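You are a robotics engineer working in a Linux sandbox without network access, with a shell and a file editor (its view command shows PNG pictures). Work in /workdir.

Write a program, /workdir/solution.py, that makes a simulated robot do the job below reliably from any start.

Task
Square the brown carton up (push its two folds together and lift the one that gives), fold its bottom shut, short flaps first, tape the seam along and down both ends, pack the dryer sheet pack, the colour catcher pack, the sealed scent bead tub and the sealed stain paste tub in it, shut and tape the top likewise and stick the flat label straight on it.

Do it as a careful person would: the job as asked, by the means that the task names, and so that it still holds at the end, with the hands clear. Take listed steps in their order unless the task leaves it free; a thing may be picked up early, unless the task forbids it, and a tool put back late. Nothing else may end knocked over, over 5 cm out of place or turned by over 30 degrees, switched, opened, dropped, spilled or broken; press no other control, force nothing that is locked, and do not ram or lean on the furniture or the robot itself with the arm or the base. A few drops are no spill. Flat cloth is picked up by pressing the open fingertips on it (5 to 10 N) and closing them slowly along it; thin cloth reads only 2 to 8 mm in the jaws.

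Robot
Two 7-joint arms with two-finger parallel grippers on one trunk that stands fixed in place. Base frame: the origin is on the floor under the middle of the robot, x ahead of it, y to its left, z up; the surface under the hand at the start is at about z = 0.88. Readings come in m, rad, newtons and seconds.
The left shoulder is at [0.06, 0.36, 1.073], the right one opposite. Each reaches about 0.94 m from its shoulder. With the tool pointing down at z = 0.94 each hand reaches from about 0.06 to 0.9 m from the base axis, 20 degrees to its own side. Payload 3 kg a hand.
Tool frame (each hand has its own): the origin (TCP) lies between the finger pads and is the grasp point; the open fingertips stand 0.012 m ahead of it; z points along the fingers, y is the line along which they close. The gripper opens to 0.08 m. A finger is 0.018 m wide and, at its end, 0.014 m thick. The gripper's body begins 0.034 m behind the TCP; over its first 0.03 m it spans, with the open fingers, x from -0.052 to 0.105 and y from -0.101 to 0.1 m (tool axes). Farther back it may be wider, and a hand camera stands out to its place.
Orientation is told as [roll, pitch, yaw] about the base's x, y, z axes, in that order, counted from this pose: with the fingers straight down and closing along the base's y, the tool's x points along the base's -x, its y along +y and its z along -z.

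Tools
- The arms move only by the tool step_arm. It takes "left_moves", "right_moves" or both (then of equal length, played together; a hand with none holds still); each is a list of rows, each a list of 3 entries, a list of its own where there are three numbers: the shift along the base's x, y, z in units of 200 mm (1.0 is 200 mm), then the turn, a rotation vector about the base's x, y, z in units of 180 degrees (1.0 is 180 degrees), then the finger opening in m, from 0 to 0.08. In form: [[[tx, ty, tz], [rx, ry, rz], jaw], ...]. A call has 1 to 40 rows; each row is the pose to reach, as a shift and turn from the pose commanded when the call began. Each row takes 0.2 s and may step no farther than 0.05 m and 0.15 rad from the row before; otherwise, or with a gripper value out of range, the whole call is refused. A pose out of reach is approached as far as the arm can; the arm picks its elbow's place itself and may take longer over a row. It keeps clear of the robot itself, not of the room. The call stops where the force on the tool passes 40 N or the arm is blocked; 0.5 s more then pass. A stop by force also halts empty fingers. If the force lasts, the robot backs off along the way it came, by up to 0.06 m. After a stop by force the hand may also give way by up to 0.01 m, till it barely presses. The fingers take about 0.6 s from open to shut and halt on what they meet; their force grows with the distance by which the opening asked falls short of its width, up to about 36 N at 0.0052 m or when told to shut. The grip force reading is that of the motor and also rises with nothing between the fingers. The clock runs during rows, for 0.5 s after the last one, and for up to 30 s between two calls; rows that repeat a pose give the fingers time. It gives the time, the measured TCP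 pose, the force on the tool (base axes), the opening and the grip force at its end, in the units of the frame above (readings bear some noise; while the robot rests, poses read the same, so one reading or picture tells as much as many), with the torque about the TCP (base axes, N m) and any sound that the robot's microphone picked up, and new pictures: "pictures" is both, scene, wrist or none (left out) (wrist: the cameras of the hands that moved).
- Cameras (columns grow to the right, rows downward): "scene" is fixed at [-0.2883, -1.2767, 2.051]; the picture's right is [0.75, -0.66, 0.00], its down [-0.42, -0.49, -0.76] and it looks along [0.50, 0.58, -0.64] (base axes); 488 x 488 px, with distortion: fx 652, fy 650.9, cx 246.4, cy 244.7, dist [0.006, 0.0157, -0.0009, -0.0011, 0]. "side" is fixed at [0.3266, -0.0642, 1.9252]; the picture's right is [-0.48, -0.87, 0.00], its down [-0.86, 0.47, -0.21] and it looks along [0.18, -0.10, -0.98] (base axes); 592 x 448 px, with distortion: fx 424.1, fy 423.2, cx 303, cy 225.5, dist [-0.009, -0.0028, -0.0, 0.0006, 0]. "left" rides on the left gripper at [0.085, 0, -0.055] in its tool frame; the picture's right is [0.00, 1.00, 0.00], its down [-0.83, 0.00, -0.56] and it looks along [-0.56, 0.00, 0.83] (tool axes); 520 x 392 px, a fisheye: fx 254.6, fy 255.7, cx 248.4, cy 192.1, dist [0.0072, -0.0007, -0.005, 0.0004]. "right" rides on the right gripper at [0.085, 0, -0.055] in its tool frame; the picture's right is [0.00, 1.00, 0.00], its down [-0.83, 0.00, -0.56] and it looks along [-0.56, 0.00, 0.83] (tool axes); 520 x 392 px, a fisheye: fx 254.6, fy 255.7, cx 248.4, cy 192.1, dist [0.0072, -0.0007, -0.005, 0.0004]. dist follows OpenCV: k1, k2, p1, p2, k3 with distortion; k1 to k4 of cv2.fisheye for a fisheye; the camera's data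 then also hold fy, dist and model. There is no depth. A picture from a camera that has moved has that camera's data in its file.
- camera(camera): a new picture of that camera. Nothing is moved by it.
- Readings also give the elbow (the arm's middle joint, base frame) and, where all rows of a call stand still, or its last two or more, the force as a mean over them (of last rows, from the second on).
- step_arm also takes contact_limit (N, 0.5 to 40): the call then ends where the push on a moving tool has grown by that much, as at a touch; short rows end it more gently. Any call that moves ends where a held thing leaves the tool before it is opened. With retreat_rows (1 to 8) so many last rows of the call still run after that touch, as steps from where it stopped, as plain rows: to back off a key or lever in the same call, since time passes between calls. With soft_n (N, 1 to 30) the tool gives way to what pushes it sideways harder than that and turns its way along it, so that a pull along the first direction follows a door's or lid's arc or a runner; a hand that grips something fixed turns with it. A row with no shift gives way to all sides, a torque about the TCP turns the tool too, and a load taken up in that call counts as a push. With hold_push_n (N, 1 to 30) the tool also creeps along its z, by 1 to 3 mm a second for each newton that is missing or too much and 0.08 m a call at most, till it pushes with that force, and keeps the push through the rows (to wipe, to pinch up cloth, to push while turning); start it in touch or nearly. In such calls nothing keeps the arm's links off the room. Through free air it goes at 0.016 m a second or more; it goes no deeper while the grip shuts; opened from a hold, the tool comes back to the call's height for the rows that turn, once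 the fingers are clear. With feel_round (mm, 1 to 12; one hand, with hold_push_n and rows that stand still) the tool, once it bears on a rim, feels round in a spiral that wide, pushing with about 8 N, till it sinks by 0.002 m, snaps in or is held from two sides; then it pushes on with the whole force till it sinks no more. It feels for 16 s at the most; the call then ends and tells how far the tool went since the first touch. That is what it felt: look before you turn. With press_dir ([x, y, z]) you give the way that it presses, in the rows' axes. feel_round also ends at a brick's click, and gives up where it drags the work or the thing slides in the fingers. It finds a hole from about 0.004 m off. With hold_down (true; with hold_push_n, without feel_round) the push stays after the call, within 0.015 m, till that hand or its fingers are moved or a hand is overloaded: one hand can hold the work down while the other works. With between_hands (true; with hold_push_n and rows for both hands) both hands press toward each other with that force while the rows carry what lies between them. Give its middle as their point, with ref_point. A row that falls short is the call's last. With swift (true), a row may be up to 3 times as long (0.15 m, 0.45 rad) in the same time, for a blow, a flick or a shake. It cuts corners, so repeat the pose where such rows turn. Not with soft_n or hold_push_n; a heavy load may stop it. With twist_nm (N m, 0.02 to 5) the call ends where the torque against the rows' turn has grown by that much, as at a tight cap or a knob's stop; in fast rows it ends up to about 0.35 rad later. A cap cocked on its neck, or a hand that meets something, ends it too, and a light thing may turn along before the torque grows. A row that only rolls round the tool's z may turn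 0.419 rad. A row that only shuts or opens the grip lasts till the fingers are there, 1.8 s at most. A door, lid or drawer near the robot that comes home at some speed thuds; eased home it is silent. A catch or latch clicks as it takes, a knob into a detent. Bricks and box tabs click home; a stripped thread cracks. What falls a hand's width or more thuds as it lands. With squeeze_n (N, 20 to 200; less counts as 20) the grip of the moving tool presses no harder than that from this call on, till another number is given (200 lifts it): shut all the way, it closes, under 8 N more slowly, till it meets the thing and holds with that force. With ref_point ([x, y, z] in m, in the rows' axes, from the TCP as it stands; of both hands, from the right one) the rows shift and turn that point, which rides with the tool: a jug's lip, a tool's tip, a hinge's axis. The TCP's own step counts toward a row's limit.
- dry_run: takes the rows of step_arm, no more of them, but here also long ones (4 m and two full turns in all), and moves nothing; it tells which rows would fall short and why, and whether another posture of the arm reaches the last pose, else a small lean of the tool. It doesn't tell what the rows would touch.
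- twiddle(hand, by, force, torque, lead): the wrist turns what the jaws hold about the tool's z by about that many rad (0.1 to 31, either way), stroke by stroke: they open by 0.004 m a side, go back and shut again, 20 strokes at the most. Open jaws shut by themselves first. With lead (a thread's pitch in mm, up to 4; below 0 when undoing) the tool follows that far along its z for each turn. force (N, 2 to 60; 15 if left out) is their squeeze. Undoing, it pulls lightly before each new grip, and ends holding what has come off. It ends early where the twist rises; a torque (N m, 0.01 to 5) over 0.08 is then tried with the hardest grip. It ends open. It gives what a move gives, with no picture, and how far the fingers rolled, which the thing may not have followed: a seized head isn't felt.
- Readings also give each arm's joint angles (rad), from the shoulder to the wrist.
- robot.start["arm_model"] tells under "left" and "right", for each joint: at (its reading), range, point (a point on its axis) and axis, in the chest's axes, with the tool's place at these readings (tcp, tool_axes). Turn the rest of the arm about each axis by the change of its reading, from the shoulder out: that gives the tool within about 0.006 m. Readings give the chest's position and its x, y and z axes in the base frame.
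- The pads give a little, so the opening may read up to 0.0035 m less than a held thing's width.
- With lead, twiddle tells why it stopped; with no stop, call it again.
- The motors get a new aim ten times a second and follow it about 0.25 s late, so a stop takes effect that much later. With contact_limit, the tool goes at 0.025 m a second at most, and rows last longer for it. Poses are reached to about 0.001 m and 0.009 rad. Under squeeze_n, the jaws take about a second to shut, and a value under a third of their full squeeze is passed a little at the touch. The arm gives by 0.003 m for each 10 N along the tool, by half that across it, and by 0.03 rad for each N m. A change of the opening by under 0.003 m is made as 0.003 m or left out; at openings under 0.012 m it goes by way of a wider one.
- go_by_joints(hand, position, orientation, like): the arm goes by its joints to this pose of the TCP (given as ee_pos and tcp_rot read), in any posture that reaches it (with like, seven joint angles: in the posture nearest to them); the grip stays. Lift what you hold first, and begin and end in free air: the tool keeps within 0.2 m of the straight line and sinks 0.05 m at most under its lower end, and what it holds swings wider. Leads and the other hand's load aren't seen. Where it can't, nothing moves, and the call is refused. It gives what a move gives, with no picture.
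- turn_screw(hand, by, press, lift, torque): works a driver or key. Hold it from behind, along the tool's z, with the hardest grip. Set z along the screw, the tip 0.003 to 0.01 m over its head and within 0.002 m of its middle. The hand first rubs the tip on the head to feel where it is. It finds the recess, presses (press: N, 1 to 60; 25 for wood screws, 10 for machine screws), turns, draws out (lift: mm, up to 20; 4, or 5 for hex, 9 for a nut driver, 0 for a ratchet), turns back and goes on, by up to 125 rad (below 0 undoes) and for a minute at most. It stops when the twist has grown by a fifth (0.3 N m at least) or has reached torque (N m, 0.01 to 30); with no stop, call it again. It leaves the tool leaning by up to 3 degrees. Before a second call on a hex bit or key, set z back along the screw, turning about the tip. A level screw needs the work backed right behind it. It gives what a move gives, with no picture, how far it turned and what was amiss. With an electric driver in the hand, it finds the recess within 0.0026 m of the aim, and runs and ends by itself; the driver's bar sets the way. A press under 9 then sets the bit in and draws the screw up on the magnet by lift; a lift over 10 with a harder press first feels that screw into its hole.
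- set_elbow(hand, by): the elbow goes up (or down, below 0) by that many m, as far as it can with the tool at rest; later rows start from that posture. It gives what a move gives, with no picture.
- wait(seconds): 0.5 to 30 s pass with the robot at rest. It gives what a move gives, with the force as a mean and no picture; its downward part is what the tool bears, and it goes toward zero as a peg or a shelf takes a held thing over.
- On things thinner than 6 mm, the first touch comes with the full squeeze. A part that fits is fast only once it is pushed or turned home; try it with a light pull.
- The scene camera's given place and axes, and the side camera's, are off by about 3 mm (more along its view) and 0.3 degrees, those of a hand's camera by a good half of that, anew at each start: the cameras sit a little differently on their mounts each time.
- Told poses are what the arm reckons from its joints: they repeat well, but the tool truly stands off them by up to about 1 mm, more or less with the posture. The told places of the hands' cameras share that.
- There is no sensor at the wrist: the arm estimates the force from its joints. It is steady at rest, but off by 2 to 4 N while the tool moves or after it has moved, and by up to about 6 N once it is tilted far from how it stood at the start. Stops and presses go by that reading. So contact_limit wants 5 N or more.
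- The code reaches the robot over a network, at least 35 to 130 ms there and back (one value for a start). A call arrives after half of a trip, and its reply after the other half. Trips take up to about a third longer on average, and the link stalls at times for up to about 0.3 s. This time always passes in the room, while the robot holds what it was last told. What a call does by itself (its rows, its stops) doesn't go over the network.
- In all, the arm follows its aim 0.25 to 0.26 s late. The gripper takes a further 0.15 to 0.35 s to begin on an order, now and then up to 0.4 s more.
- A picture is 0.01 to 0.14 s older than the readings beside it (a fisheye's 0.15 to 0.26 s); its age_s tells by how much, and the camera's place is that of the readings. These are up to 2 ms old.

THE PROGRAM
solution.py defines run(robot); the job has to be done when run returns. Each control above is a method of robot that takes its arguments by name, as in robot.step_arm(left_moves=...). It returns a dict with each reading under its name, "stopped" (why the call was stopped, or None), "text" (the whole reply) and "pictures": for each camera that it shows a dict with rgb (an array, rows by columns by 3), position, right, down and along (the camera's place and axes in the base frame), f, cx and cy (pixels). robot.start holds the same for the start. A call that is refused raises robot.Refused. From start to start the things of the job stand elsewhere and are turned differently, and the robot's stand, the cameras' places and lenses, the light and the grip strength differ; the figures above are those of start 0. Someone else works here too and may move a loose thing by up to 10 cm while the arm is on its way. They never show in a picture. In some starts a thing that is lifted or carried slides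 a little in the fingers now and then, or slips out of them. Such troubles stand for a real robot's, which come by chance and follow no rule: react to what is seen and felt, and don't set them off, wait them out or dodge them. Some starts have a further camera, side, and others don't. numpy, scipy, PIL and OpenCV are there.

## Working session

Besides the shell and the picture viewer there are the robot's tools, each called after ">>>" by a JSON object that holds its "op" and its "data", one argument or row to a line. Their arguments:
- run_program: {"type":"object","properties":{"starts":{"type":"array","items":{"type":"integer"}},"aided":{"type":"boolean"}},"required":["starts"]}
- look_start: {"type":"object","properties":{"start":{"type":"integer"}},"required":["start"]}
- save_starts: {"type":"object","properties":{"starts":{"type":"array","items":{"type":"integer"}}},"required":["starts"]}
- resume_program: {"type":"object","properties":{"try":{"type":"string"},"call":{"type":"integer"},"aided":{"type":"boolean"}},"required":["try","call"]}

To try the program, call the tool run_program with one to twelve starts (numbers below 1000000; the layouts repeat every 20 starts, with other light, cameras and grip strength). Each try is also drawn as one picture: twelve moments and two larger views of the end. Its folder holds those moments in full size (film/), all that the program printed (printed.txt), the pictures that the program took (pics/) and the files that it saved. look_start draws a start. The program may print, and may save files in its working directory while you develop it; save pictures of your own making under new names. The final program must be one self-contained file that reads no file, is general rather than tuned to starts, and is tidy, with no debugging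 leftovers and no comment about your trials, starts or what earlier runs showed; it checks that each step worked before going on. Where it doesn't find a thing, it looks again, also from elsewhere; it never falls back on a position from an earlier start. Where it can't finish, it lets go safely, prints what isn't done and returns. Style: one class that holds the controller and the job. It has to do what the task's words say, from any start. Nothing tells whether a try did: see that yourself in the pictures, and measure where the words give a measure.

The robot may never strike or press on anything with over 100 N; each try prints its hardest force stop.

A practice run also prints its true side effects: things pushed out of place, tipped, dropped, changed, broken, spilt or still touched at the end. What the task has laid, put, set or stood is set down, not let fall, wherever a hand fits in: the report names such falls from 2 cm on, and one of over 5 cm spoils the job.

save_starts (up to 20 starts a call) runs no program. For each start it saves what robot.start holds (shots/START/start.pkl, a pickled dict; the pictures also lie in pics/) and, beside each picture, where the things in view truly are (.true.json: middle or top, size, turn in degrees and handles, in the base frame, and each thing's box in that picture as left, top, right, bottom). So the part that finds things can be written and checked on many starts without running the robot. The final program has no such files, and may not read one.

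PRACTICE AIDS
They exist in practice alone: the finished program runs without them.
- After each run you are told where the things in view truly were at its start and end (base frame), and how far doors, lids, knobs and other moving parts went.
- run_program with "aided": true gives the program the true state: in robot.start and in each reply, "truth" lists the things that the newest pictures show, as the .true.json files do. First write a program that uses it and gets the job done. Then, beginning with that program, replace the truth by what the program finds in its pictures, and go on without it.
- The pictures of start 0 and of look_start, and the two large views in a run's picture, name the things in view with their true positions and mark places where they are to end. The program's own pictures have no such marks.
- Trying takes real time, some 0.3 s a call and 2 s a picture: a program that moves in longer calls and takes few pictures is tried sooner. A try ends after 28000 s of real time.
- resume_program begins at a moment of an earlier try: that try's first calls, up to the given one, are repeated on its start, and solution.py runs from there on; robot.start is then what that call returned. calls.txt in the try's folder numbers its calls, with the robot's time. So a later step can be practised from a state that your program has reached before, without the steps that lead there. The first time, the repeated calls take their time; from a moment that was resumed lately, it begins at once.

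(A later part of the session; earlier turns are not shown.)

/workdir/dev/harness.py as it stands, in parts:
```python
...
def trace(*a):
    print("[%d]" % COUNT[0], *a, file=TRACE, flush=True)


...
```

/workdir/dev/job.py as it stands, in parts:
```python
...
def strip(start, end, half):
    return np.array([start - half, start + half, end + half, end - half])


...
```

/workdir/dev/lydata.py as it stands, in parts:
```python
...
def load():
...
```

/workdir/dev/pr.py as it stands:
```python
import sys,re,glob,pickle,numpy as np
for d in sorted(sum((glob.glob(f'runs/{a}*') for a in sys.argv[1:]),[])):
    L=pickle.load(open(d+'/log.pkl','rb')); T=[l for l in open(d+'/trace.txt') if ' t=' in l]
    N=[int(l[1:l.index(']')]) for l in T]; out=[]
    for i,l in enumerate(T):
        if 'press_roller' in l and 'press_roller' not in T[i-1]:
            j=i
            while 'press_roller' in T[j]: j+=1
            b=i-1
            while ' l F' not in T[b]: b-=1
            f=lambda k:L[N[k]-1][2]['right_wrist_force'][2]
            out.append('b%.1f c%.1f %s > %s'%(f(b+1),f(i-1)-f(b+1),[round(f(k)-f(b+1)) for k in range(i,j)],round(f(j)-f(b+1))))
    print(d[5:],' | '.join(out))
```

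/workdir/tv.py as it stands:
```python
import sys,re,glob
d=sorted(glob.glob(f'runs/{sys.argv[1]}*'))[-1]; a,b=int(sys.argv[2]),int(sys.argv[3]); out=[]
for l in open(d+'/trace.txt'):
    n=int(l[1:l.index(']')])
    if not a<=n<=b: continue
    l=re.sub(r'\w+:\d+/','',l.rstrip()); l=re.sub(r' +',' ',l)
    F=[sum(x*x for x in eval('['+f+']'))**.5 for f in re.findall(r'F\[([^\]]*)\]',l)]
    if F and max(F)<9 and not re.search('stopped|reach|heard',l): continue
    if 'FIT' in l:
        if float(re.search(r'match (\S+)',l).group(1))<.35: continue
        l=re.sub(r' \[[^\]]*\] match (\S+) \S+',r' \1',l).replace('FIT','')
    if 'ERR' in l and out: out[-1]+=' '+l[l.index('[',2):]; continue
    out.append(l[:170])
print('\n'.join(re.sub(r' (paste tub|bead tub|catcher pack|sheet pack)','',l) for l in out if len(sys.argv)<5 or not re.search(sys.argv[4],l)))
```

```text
truly, at the end (base frame, m): brown carton middle [0.466, -0.062, 0.927], turned -9.0 degrees; dryer sheet pack middle [0.481, -0.201, 0.912], turned -99.0 degrees; brown carton inside top [0.451, -0.156, 0.888], turned -9.0 degrees; colour catcher pack middle [0.41, -0.191, 0.91], turned 80.0 degrees; sealed scent bead tub middle [0.499, -0.123, 0.911], turned 36.0 degrees; sealed stain paste tub middle [0.418, -0.109, 0.907], turned -59.0 degrees; flat label middle [0.458, -0.115, 0.975], turned -100.0 degrees; brown carton right top flap middle [0.51, -0.165, 0.969], turned to 90.0 degrees (shut 90.0, open 0.0); brown carton front top flap middle [0.458, -0.109, 0.973], turned to 90.2 degrees (shut 90.0, open 0.0); brown carton back top flap middle [0.443, -0.202, 0.973], turned to 90.2 degrees (shut 90.0, open 0.0); brown carton left top flap middle [0.392, -0.146, 0.969], turned to 90.0 degrees (shut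 90.0, open 0.0); brown carton right wall middle [0.556, -0.173, 0.927], turned to 89.9 degrees (shut 90.0, open 0.0); brown carton left wall middle [0.345, -0.138, 0.927], turned to 89.9 degrees (shut 90.0, open 0.0); brown carton back wall middle [0.436, -0.249, 0.927], turned to 90.1 degrees (shut 90.0, open 0.0); brown carton front bottom flap middle [0.458, -0.109, 0.882], turned to 90.0 degrees (shut 90.0, open 0.0); brown carton back bottom flap middle [0.443, -0.202, 0.882], turned to 90.0 degrees (shut 90.0, open 0.0)
truly, parts that move: brown carton back top flap turns from 90 (shut) to 0 (open) degrees: 0 at the start, -1.3 to 90.3 on the way, 90.2 at the end; brown carton right top flap turns from 90 (shut) to 0 (open) degrees: -0 at the start, -122.9 to 91.9 on the way, 90 at the end; brown carton back wall turns from 90 (shut) to 0 (open) degrees: 178 at the start, 47 to 178 on the way, 90.1 at the end; brown carton right wall turns from 90 (shut) to 0 (open) degrees: 2 at the start, 2 to 133 on the way, 89.9 at the end; brown carton left top flap turns from 90 (shut) to 0 (open) degrees: 0 at the start, -121.9 to 91.3 on the way, 90 at the end; brown carton front top flap turns from 90 (shut) to 0 (open) degrees: 0 at the start, -2.3 to 90.3 on the way, 90.2 at the end; brown carton left wall turns from 90 (shut) to 0 (open) degrees: 2 at the start, 2 to 133 on the way, 89.9 at the end; brown carton left bottom flap turns from 90 (shut) to 0 (open) degrees: 0 at the start, 0 to 90 on the way, 89.7 at the end
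Done.

start 79: the program ran to its end; ended at 1032 s after 446 calls; force stops 0; side effects: none; picture: runs/086_start79/film.png
truly, at the start (base frame, m): brown carton middle [0.485, -0.085, 0.882], turned -90.0 degrees; dryer sheet pack middle [0.47, 0.225, 0.917], turned -90.0 degrees; brown carton inside top [0.445, -0.085, 0.976], turned -90.0 degrees; colour catcher pack middle [0.47, 0.115, 0.915], turned -90.0 degrees; sealed scent bead tub middle [0.39, 0.225, 0.916], turned -90.0 degrees; sealed stain paste tub middle [0.39, 0.115, 0.912], turned -90.0 degrees; flat label middle [0.59, 0.17, 0.967], turned -90.0 degrees; carton leaflet middle [0.756, -0.166, 1.013], turned -90.0 degrees; label feeder middle [0.616, 0.17, 0.929], turned -90.0 degrees; supplies work board middle [0.515, 0.17, 0.886], turned -90.0 degrees; brown carton back top flap middle [0.578, -0.27, 0.892], turned to 0.0 degrees (shut 90.0, open 0.0); brown carton right top flap middle [0.574, -0.282, 0.885], turned to -0.0 degrees (shut 90.0, open 0.0); brown carton back wall middle [0.485, -0.27, 0.892], turned to 178.0 degrees (shut 90.0, open 0.0); brown carton left top flap middle [0.574, -0.072, 0.889], turned to 0.0 degrees (shut 90.0, open 0.0); brown carton right wall middle [0.485, -0.283, 0.885], turned to 2.0 degrees (shut 90.0, open 0.0); brown carton front top flap middle [0.578, -0.085, 0.882], turned to 0.0 degrees (shut 90.0, open 0.0)
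truly, at the end (base frame, m): brown carton middle [0.466, -0.062, 0.927], turned -9.0 degrees; dryer sheet pack middle [0.482, -0.2, 0.912], turned -99.0 degrees; brown carton inside top [0.451, -0.155, 0.888], turned -9.0 degrees; colour catcher pack middle [0.41, -0.187, 0.91], turned 81.0 degrees; sealed scent bead tub middle [0.501, -0.121, 0.911], turned 36.0 degrees; sealed stain paste tub middle [0.419, -0.109, 0.907], turned -76.0 degrees; flat label middle [0.457, -0.113, 0.975], turned -100.0 degrees; brown carton right top flap middle [0.511, -0.165, 0.969], turned to 90.0 degrees (shut 90.0, open 0.0); brown carton front top flap middle [0.459, -0.108, 0.973], turned to 90.2 degrees (shut 90.0, open 0.0); brown carton back top flap middle [0.444, -0.202, 0.973], turned to 90.2 degrees (shut 90.0, open 0.0); brown carton left top flap middle [0.392, -0.145, 0.969], turned to 90.0 degrees (shut 90.0, open 0.0); brown carton right wall middle [0.557, -0.172, 0.927], turned to 89.8 degrees (shut 90.0, open 0.0); brown carton left wall middle [0.346, -0.138, 0.927], turned to 89.8 degrees (shut 90.0, open 0.0); brown carton back wall middle [0.437, -0.248, 0.927], turned to 90.2 degrees (shut 90.0, open 0.0); brown carton front bottom flap middle [0.459, -0.108, 0.882], turned to 90.0 degrees (shut 90.0, open 0.0); brown carton back bottom flap middle [0.444, -0.202, 0.882], turned to 90.0 degrees (shut 90.0, open 0.0)
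truly, parts that move: brown carton back top flap turns from 90 (shut) to 0 (open) degrees: 0 at the start, -1.1 to 90.3 on the way, 90.2 at the end; brown carton right top flap turns from 90 (shut) to 0 (open) degrees: -0 at the start, -122.7 to 91.8 on the way, 90 at the end; brown carton back wall turns from 90 (shut) to 0 (open) degrees: 178 at the start, 47.2 to 178 on the way, 90.2 at the end; brown carton left top flap turns from 90 (shut) to 0 (open) degrees: 0 at the start, -120.9 to 91.3 on the way, 90 at the end; brown carton right wall turns from 90 (shut) to 0 (open) degrees: 2 at the start, 2 to 132.8 on the way, 89.8 at the end; brown carton front top flap turns from 90 (shut) to 0 (open) degrees: 0 at the start, -3.1 to 90.3 on the way, 90.2 at the end; brown carton left wall turns from 90 (shut) to 0 (open) degrees: 2 at the start, 2 to 132.8 on the way, 89.8 at the end; brown carton left bottom flap turns from 90 (shut) to 0 (open) degrees: 0 at the start, 0 to 90 on the way, 89.7 at the end
Done.

start 80: the program ran to its end; ended at 1181 s after 534 calls; force stops 0; side effects: none; picture: runs/086_start80/film.png
truly, at the start (base frame, m): brown carton middle [0.586, -0.267, 0.882], turned -86.0 degrees; dryer sheet pack middle [0.57, 0.075, 0.917], turned -90.0 degrees; brown carton inside top [0.547, -0.27, 0.976], turned -86.0 degrees; colour catcher pack middle [0.57, -0.035, 0.915], turned -90.0 degrees; sealed scent bead tub middle [0.49, 0.075, 0.916], turned -90.0 degrees; sealed stain paste tub middle [0.49, -0.035, 0.912], turned -90.0 degrees; flat label middle [0.69, 0.02, 0.967], turned -90.0 degrees; label feeder middle [0.716, 0.02, 0.929], turned -90.0 degrees; supplies work board middle [0.615, 0.02, 0.886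], turned -90.0 degrees; brown carton back bottom flap middle [0.506, -0.458, 0.892], turned to 0.0 degrees (shut 90.0, open 0.0); brown carton right bottom flap middle [0.511, -0.47, 0.885], turned to -0.0 degrees (shut 90.0, open 0.0); brown carton back wall middle [0.599, -0.452, 0.892], turned to 178.0 degrees (shut 90.0, open 0.0); brown carton right wall middle [0.6, -0.465, 0.885], turned to 2.0 degrees (shut 90.0, open 0.0); brown carton left bottom flap middle [0.497, -0.261, 0.889], turned to 0.0 degrees (shut 90.0, open 0.0); brown carton front bottom flap middle [0.494, -0.274, 0.882], turned to 0.0 degrees (shut 90.0, open 0.0); brown carton left wall middle [0.585, -0.255, 0.889], turned to 2.0 degrees (shut 90.0, open 0.0)
truly, at the end (base frame, m): brown carton middle [0.545, -0.21, 0.927], turned -8.0 degrees; dryer sheet pack middle [0.564, -0.347, 0.912], turned 82.0 degrees; brown carton inside top [0.532, -0.304, 0.888], turned -8.0 degrees; colour catcher pack middle [0.49, -0.335, 0.91], turned 81.0 degrees; sealed scent bead tub middle [0.58, -0.268, 0.911], turned -56.0 degrees; sealed stain paste tub middle [0.498, -0.257, 0.907], turned 1.0 degrees; flat label middle [0.537, -0.263, 0.975], turned -98.0 degrees; brown carton right top flap middle [0.591, -0.312, 0.969], turned to 90.0 degrees (shut 90.0, open 0.0); brown carton front top flap middle [0.538, -0.257, 0.973], turned to 90.2 degrees (shut 90.0, open 0.0); brown carton back top flap middle [0.525, -0.351, 0.973], turned to 90.2 degrees (shut 90.0, open 0.0); brown carton left top flap middle [0.472, -0.295, 0.969], turned to 90.0 degrees (shut 90.0, open 0.0); brown carton right wall middle [0.637, -0.319, 0.927], turned to 89.8 degrees (shut 90.0, open 0.0); brown carton left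 wall middle [0.426, -0.288, 0.927], turned to 89.8 degrees (shut 90.0, open 0.0); brown carton back wall middle [0.518, -0.397, 0.927], turned to 90.2 degrees (shut 90.0, open 0.0); brown carton front bottom flap middle [0.538, -0.257, 0.882], turned to 90.0 degrees (shut 90.0, open 0.0); brown carton back bottom flap middle [0.525, -0.351, 0.882], turned to 90.0 degrees (shut 90.0, open 0.0)
truly, parts that move: brown carton back bottom flap turns from 90 (shut) to 0 (open) degrees: 0 at the start, 0 to 90.3 on the way, 90 at the end; brown carton right bottom flap turns from 90 (shut) to 0 (open) degrees: -0 at the start, -0 to 90 on the way, 89.8 at the end; brown carton back wall turns from 90 (shut) to 0 (open) degrees: 178 at the start, 46.2 to 178 on the way, 90.2 at the end; brown carton right wall turns from 90 (shut) to 0 (open) degrees: 2 at the start, 2 to 133.8 on the way, 89.8 at the end; brown carton left bottom flap turns from 90 (shut) to 0 (open) degrees: 0 at the start, 0 to 90 on the way, 89.7 at the end; brown carton front bottom flap turns from 90 (shut) to 0 (open) degrees: 0 at the start, 0 to 90.3 on the way, 90 at the end; brown carton left wall turns from 90 (shut) to 0 (open) degrees: 2 at the start, 2 to 133.8 on the way, 89.8 at the end; brown carton back top flap turns from 90 (shut) to 0 (open) degrees: 0 at the start, -1.6 to 90.3 on the way, 90.2 at the end
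Trouble: the stain paste tub has moved.
Trouble: stopped in row 7 (right hand): the held thing left the tool; the commanded pose is now the measured one.
Trouble: stopped in row 5 (right hand): the held thing left the tool; the commanded pose is now the measured one.
Trouble: stopped in row 3 (right hand): the held thing left the tool; the commanded pose is now the measured one.
Done.

start 81: the program ran to its end; ended at 1001 s after 443 calls; force stops 0; side effects: none; picture: runs/086_start81/film.png
truly, at the start (base frame, m): brown carton middle [0.474, -0.219, 0.882], turned -95.0 degrees; dryer sheet pack middle [0.47, 0.125, 0.917], turned -90.0 degrees; brown carton inside top [0.435, -0.215, 0.976], turned -95.0 degrees; colour catcher pack middle [0.47, 0.015, 0.915], turned -90.0 degrees; sealed scent bead tub middle [0.39, 0.125, 0.916], turned -90.0 degrees; sealed stain paste tub middle [0.39, 0.015, 0.912], turned -90.0 degrees; flat label middle [0.59, 0.07, 0.967], turned -90.0 degrees; label feeder middle [0.616, 0.07, 0.929], turned -90.0 degrees; brown carton back wall middle [0.458, -0.403, 0.892], turned to 178.0 degrees (shut 90.0, open 0.0); brown carton back top flap middle [0.55, -0.411, 0.892], turned to 0.0 degrees (shut 90.0, open 0.0); brown carton right wall middle [0.457, -0.416, 0.885], turned to 2.0 degrees (shut 90.0, open 0.0); brown carton right top flap middle [0.545, -0.423, 0.885], turned to -0.0 degrees (shut 90.0, open 0.0); brown carton back bottom flap middle [0.366, -0.395, 0.892], turned to 0.0 degrees (shut 90.0, open 0.0); brown carton right bottom flap middle [0.368, -0.408, 0.885], turned to -0.0 degrees (shut 90.0, open 0.0); supplies work board middle [0.515, 0.07, 0.886], turned -90.0 degrees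; red tape gun middle [0.519, -0.604, 0.921], turned -3.0 degrees
truly, at the end (base frame, m): brown carton middle [0.46, -0.161, 0.927], turned -8.0 degrees; dryer sheet pack middle [0.477, -0.301, 0.912], turned 82.0 degrees; brown carton inside top [0.446, -0.255, 0.888], turned -8.0 degrees; colour catcher pack middle [0.406, -0.29, 0.91], turned 82.0 degrees; sealed scent bead tub middle [0.496, -0.221, 0.911], turned -51.0 degrees; sealed stain paste tub middle [0.414, -0.212, 0.907], turned -56.0 degrees; flat label middle [0.452, -0.214, 0.975], turned -100.0 degrees; brown carton right top flap middle [0.506, -0.263, 0.969], turned to 90.0 degrees (shut 90.0, open 0.0); brown carton front top flap middle [0.453, -0.208, 0.973], turned to 90.2 degrees (shut 90.0, open 0.0); brown carton back top flap middle [0.44, -0.302, 0.973], turned to 90.2 degrees (shut 90.0, open 0.0); brown carton left top flap middle [0.387, -0.246, 0.969], turned to 89.9 degrees (shut 90.0, open 0.0); brown carton right wall middle [0.552, -0.27, 0.927], turned to 89.9 degrees (shut 90.0, open 0.0); brown carton left wall middle [0.341, -0.24, 0.927], turned to 89.9 degrees (shut 90.0, open 0.0); brown carton back wall middle [0.433, -0.348, 0.927], turned to 90.1 degrees (shut 90.0, open 0.0); brown carton front bottom flap middle [0.453, -0.208, 0.882], turned to 90.0 degrees (shut 90.0, open 0.0); brown carton back bottom flap middle [0.44, -0.302, 0.882], turned to 90.0 degrees (shut 90.0, open 0.0)
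truly, parts that move: brown carton back wall turns from 90 (shut) to 0 (open) degrees: 178 at the start, 46.7 to 178 on the way, 90.1 at the end; brown carton back top flap turns from 90 (shut) to 0 (open) degrees: 0 at the start, -2.2 to 90.3 on the way, 90.2 at the end; brown carton right wall turns from 90 (shut) to 0 (open) degrees: 2 at the start, 2 to 133.3 on the way, 89.9 at the end; brown carton right top flap turns from 90 (shut) to 0 (open) degrees: -0 at the start, -122.9 to 91.6 on the way, 90 at the end; brown carton back bottom flap turns from 90 (shut) to 0 (open) degrees: 0 at the start, 0 to 90.3 on the way, 90 at the end; brown carton right bottom flap turns from 90 (shut) to 0 (open) degrees: -0 at the start, -0 to 90.8 on the way, 89.7 at the end; brown carton left bottom flap turns from 90 (shut) to 0 (open) degrees: 0 at the start, 0 to 90 on the way, 89.7 at the end; brown carton left wall turns from 90 (shut) to 0 (open) degrees: 2 at the start, 2 to 133.3 on the way, 89.9 at the end
Done.

start 90: the program ran to its end; ended at 1006 s after 442 calls; force stops 0; side effects: none; picture: runs/086_start90/film.png
truly, at the start (base frame, m): brown carton middle [0.525, -0.226, 0.882], turned -97.0 degrees; dryer sheet pack middle [0.52, 0.125, 0.917], turned -90.0 degrees; brown carton inside top [0.486, -0.221, 0.976], turned -97.0 degrees; colour catcher pack middle [0.52, 0.015, 0.915], turned -90.0 degrees; sealed scent bead tub middle [0.44, 0.125, 0.916], turned -90.0 degrees; sealed stain paste tub middle [0.44, 0.015, 0.912], turned -90.0 degrees; flat label middle [0.64, 0.07, 0.967], turned -90.0 degrees; label feeder middle [0.666, 0.07, 0.929], turned -90.0 degrees; supplies work board middle [0.565, 0.07, 0.886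], turned -90.0 degrees; brown carton back wall middle [0.503, -0.409, 0.892], turned to 178.0 degrees (shut 90.0, open 0.0); brown carton back top flap middle [0.595, -0.42, 0.892], turned to 0.0 degrees (shut 90.0, open 0.0); weighing tray middle [0.68, 0.42, 0.886], turned -90.0 degrees; brown carton left wall middle [0.527, -0.213, 0.889], turned to 2.0 degrees (shut 90.0, open 0.0); brown carton left top flap middle [0.615, -0.224, 0.889], turned to 0.0 degrees (shut 90.0, open 0.0); brown carton front top flap middle [0.617, -0.237, 0.882], turned to 0.0 degrees (shut 90.0, open 0.0); carton leaflet middle [0.806, -0.266, 1.013], turned -90.0 degrees
truly, at the end (base frame, m): brown carton middle [0.519, -0.164, 0.927], turned -9.0 degrees; dryer sheet pack middle [0.532, -0.303, 0.912], turned 81.0 degrees; brown carton inside top [0.504, -0.257, 0.888], turned -9.0 degrees; colour catcher pack middle [0.46, -0.291, 0.91], turned 80.0 degrees; sealed scent bead tub middle [0.554, -0.224, 0.911], turned -53.0 degrees; sealed stain paste tub middle [0.47, -0.21, 0.907], turned -72.0 degrees; flat label middle [0.511, -0.211, 0.975], turned -100.0 degrees; brown carton right top flap middle [0.563, -0.266, 0.969], turned to 89.9 degrees (shut 90.0, open 0.0); brown carton front top flap middle [0.511, -0.21, 0.973], turned to 90.2 degrees (shut 90.0, open 0.0); brown carton back top flap middle [0.496, -0.304, 0.973], turned to 90.2 degrees (shut 90.0, open 0.0); brown carton left top flap middle [0.445, -0.247, 0.969], turned to 89.9 degrees (shut 90.0, open 0.0); brown carton right wall middle [0.609, -0.274, 0.927], turned to 89.9 degrees (shut 90.0, open 0.0); brown carton left wall middle [0.398, -0.24, 0.927], turned to 89.9 degrees (shut 90.0, open 0.0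); brown carton back wall middle [0.489, -0.35, 0.927], turned to 90.1 degrees (shut 90.0, open 0.0); brown carton front bottom flap middle [0.511, -0.21, 0.882], turned to 90.0 degrees (shut 90.0, open 0.0); brown carton back bottom flap middle [0.496, -0.304, 0.882], turned to 90.0 degrees (shut 90.0, open 0.0)
truly, parts that move: brown carton back wall turns from 90 (shut) to 0 (open) degrees: 178 at the start, 47 to 178 on the way, 90.1 at the end; brown carton back top flap turns from 90 (shut) to 0 (open) degrees: 0 at the start, -1.7 to 90.3 on the way, 90.2 at the end; brown carton left wall turns from 90 (shut) to 0 (open) degrees: 2 at the start, 2 to 133 on the way, 89.9 at the end; brown carton left top flap turns from 90 (shut) to 0 (open) degrees: 0 at the start, -122.3 to 91.8 on the way, 89.9 at the end; brown carton front top flap turns from 90 (shut) to 0 (open) degrees: 0 at the start, -3.7 to 90.3 on the way, 90.2 at the end; brown carton back bottom flap turns from 90 (shut) to 0 (open) degrees: 0 at the start, 0 to 90.3 on the way, 90 at the end; brown carton left bottom flap turns from 90 (shut) to 0 (open) degrees: 0 at the start, 0 to 90 on the way, 89.7 at the end; brown carton front bottom flap turns from 90 (shut) to 0 (open) degrees: 0 at the start, 0 to 90.3 on the way, 90 at the end
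Done.
```

View /workdir/runs/086_start80/film.png

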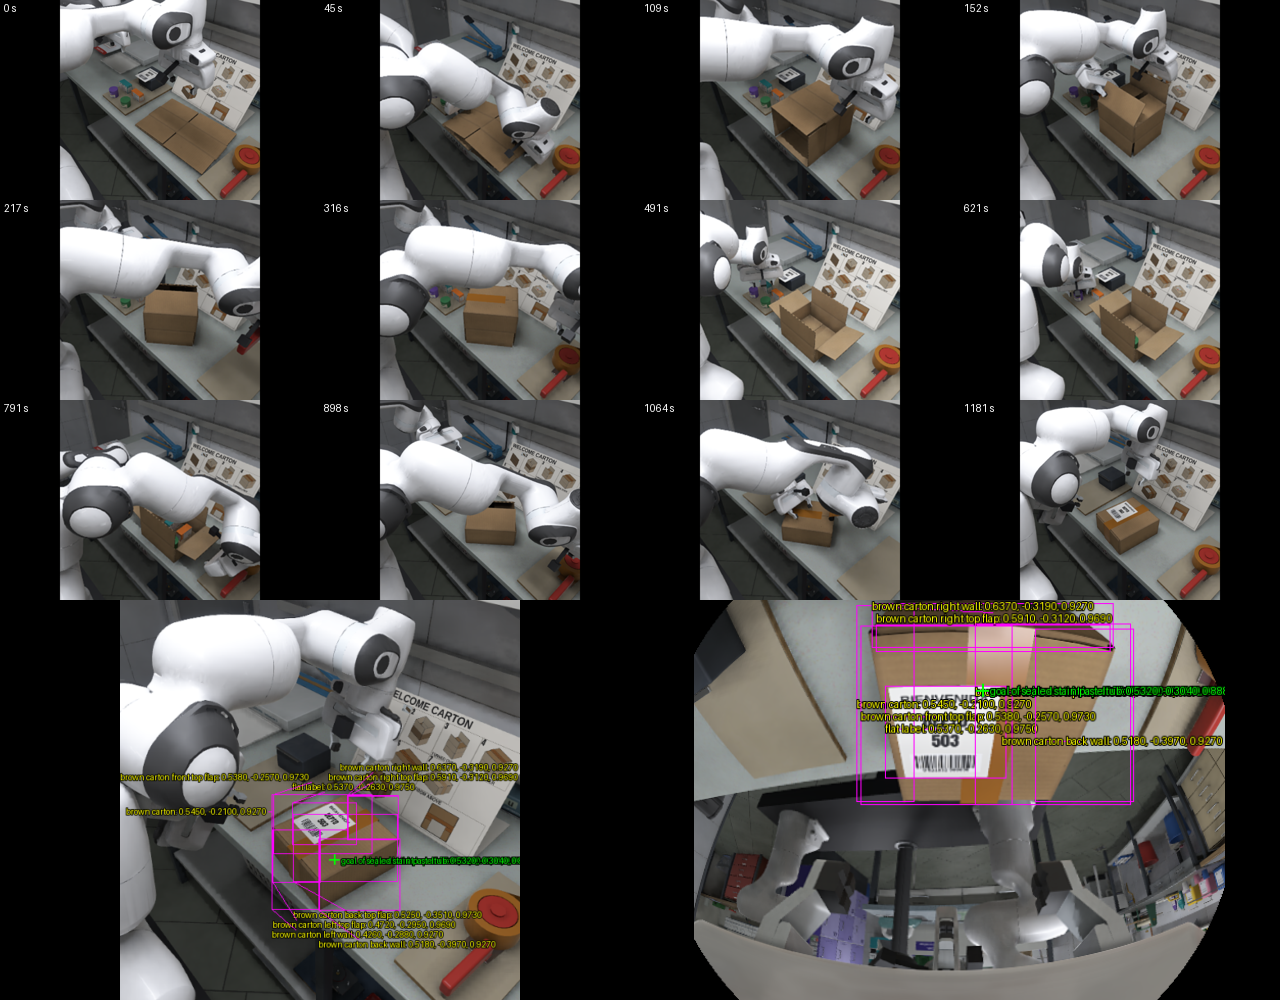

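```bash
cd /workdir; cat > dev/ts2.py <<'EOF'
"""per-step extremes over all starts of the given runs"""
import sys,re,glob,numpy as np
F={};M={};E=[]
for d in sorted(sum((glob.glob(f'runs/{a}*') for a in sys.argv[1:]),[])):
    step=None; n=d.split('start')[1]; prev=''
    for l in open(d+'/trace.txt'):
        m=re.search(r'STEP (\d+)',l)
        if m: step=int(m.group(1)); continue
        if step is None: continue
        for f in re.findall(r'F\[([^\]]*)\]',l):
            F.setdefault(step,[]).append((round(np.linalg.norm(eval('['+f+']'))),n,l.split()[1].split('/')[-1]))
        m=re.search(r'match ([-\d.]+)',l)
        if m and step!=11: M.setdefault(step,[]).append((float(m.group(1)),n))
        if 'LET GO' in l: E.append(n+' '+prev[:70].strip()+' => '+l[:110].strip())
        elif re.search('out of reach|thud|knock',l): E.append(n+' '+l[:200].strip())
        prev=l
for s in F: print(s,max(F[s]),min(M.get(s,[()])))
print('\n'.join(E))
EOF
python3 dev/ts2.py 086; python3 dev/pr.py 086
```

```text
0 (4, '77', 'stand_back:304') (0.51, '77')
1 (33, '78', 'square_up:562') (0.6, '75')
2 (16, '77', 'roll_over:611') (0.6, '75')
3 (17, '78', 'fold_flaps:698') (0.67, '79')
4 (13, '75', 'slide:649') (0.65, '503')
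5 (24, '77', 'tape_end:790') (0.61, '90')
6 (14, '81', 'slide:649') (0.67, '503')
7 (25, '78', 'tape_end:790') (0.61, '90')
8 (13, '79', 'slide:650') (0.66, '79')
9 (15, '77', 'roll_over:611') (0.66, '503')
10 (7, '78', 'spread_flaps:724') (0.66, '76')
11 (7, '80', 'set_in:904') ()
12 (5, '90', 'stand_back:304') (0.67, '80')
13 (19, '80', 'fold_flaps:698') (0.64, '75')
14 (15, '80', 'slide:649') (0.64, '75')
15 (29, '78', 'tape_end:790') (0.66, '90')
16 (15, '80', 'slide:650') (0.75, '77')
17 (27, '78', 'tape_end:790') (0.65, '90')
18 (18, '80', 'slide:649') (0.7, '76')
19 (19, '78', 'take_label:971') (0.44, '72')
76 [208] pack_one:939/set_in:900 t=498 r F[0, 1, 1] w46.4 stopped in row => [208] LET GO NoneType: None
76 [251]    ERR scent bead tub [-1.9  0. ] -84.0 tilt 0 z 0.916 => [251] LET GO NoneType: None
76 [430] tape_end:787/take_gun:768 t=958 r F[0, 1, 1] w0.0 stopped in row => [430] LET GO NoneType: None
80 [205]    ERR stain paste tub [1.7 0.3] -89.0 tilt 0 z 0.912 => [205] LET GO NoneType: None
80 [254] pack_one:939/set_in:901 t=588 r F[1, 1, 1] w28.1 heard: thud | stopped in row 7 (right hand): the held thing left the tool; the commanded pose is now the measured one
80 [254] pack_one:939/set_in:901 t=588 r F[1, 1, 1] w28.1 heard: thud | s => [254] LET GO NoneType: None
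80 [302] pack_one:939/set_in:900 t=675 r F[0, -1, 0] w26.8 stopped in row => [302] LET GO NoneType: None
80 [411] tape_end:787/take_gun:769 t=898 r F[1, 0, 2] w0.0 stopped in row => [411] LET GO NoneType: None
086_start503 b-5.5 c-1.9 [1, 0, 3, 6, 8] > 9 | b-5.4 c0.3 [3, 6, 9, 11] > 12 | b-4.9 c0.5 [0, 0, 4, 7, 9, 13] > 9 | b-4.1 c-1.6 [2, 5, 7, 10] > 10
086_start72 b-4.1 c2.2 [8, 10, 13] > 12 | b-2.7 c1.2 [8, 10, 12] > 12 | b-3.0 c2.0 [8, 9, 11] > 12 | b-3.0 c-0.9 [5, 8, 10] > 12
086_start75 b-4.2 c-0.1 [2, 6, 9, 11] > 10 | b-3.8 c-1.9 [2, 4, 7, 7, 10] > 12 | b-2.7 c-1.8 [-1, 3, 6, 7, 10] > 10 | b-4.0 c0.2 [2, 6, 8, 11] > 13
086_start76 b-1.4 c-0.5 [1, 4, 6, 8, 11] > 10 | b-1.6 c-0.3 [1, 2, 6, 8, 10] > 10 | b-1.8 c0.6 [3, 7, 10] > 9 | b-2.2 c3.1 [8, 11, 12] > 12
086_start77 b0.2 c3.0 [9, 11, 11, 13] > 13 | b0.0 c1.2 [7, 9, 12] > 10 | b-0.6 c2.6 [8, 11, 13] > 13 | b0.8 c-0.6 [1, 2, 6, 9] > 8
086_start78 b-2.8 c-3.3 [-3, 0, 2, 4, 8] > 8 | b-4.7 c1.2 [5, 8, 9, 9, 12] > 12 | b-3.5 c-0.3 [5, 10] > 8 | b-3.6 c0.1 [2, 6, 8, 8, 9] > 9
086_start79 b-4.4 c-1.0 [6, 9] > 5 | b-7.2 c1.5 [2, 2, 7, 8, 11] > 10 | b-6.2 c-1.0 [1, 4, 7, 8, 9] > 11 | b-5.1 c-2.4 [-1, 3, 6, 6, 9] > 11
086_start80 b-2.9 c1.1 [2, 3, 4, 7, 10, 12] > 12 | b-1.8 c0.4 [1, 4, 7, 8, 9, 11] > 11 | b-2.5 c1.7 [5, 8, 10, 12] > 10 | b-2.1 c0.6 [4, 6, 9, 11] > 10
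086_start81 b-5.7 c-0.9 [3, 7, 7, 9] > 10 | b-5.0 c-0.5 [5, 8, 10] > 10 | b-5.3 c-1.6 [0, 2, 6, 9] > 8 | b-5.6 c-1.2 [4, 8, 10] > 12
086_start90 b-5.1 c-0.1 [6, 8, 11] > 11 | b-3.3 c-1.6 [4, 6, 8] > 8 | b-4.9 c3.6 [8, 11, 12] > 13 | b-3.9 c-0.4 [2, 5, 9, 11] > 9
```

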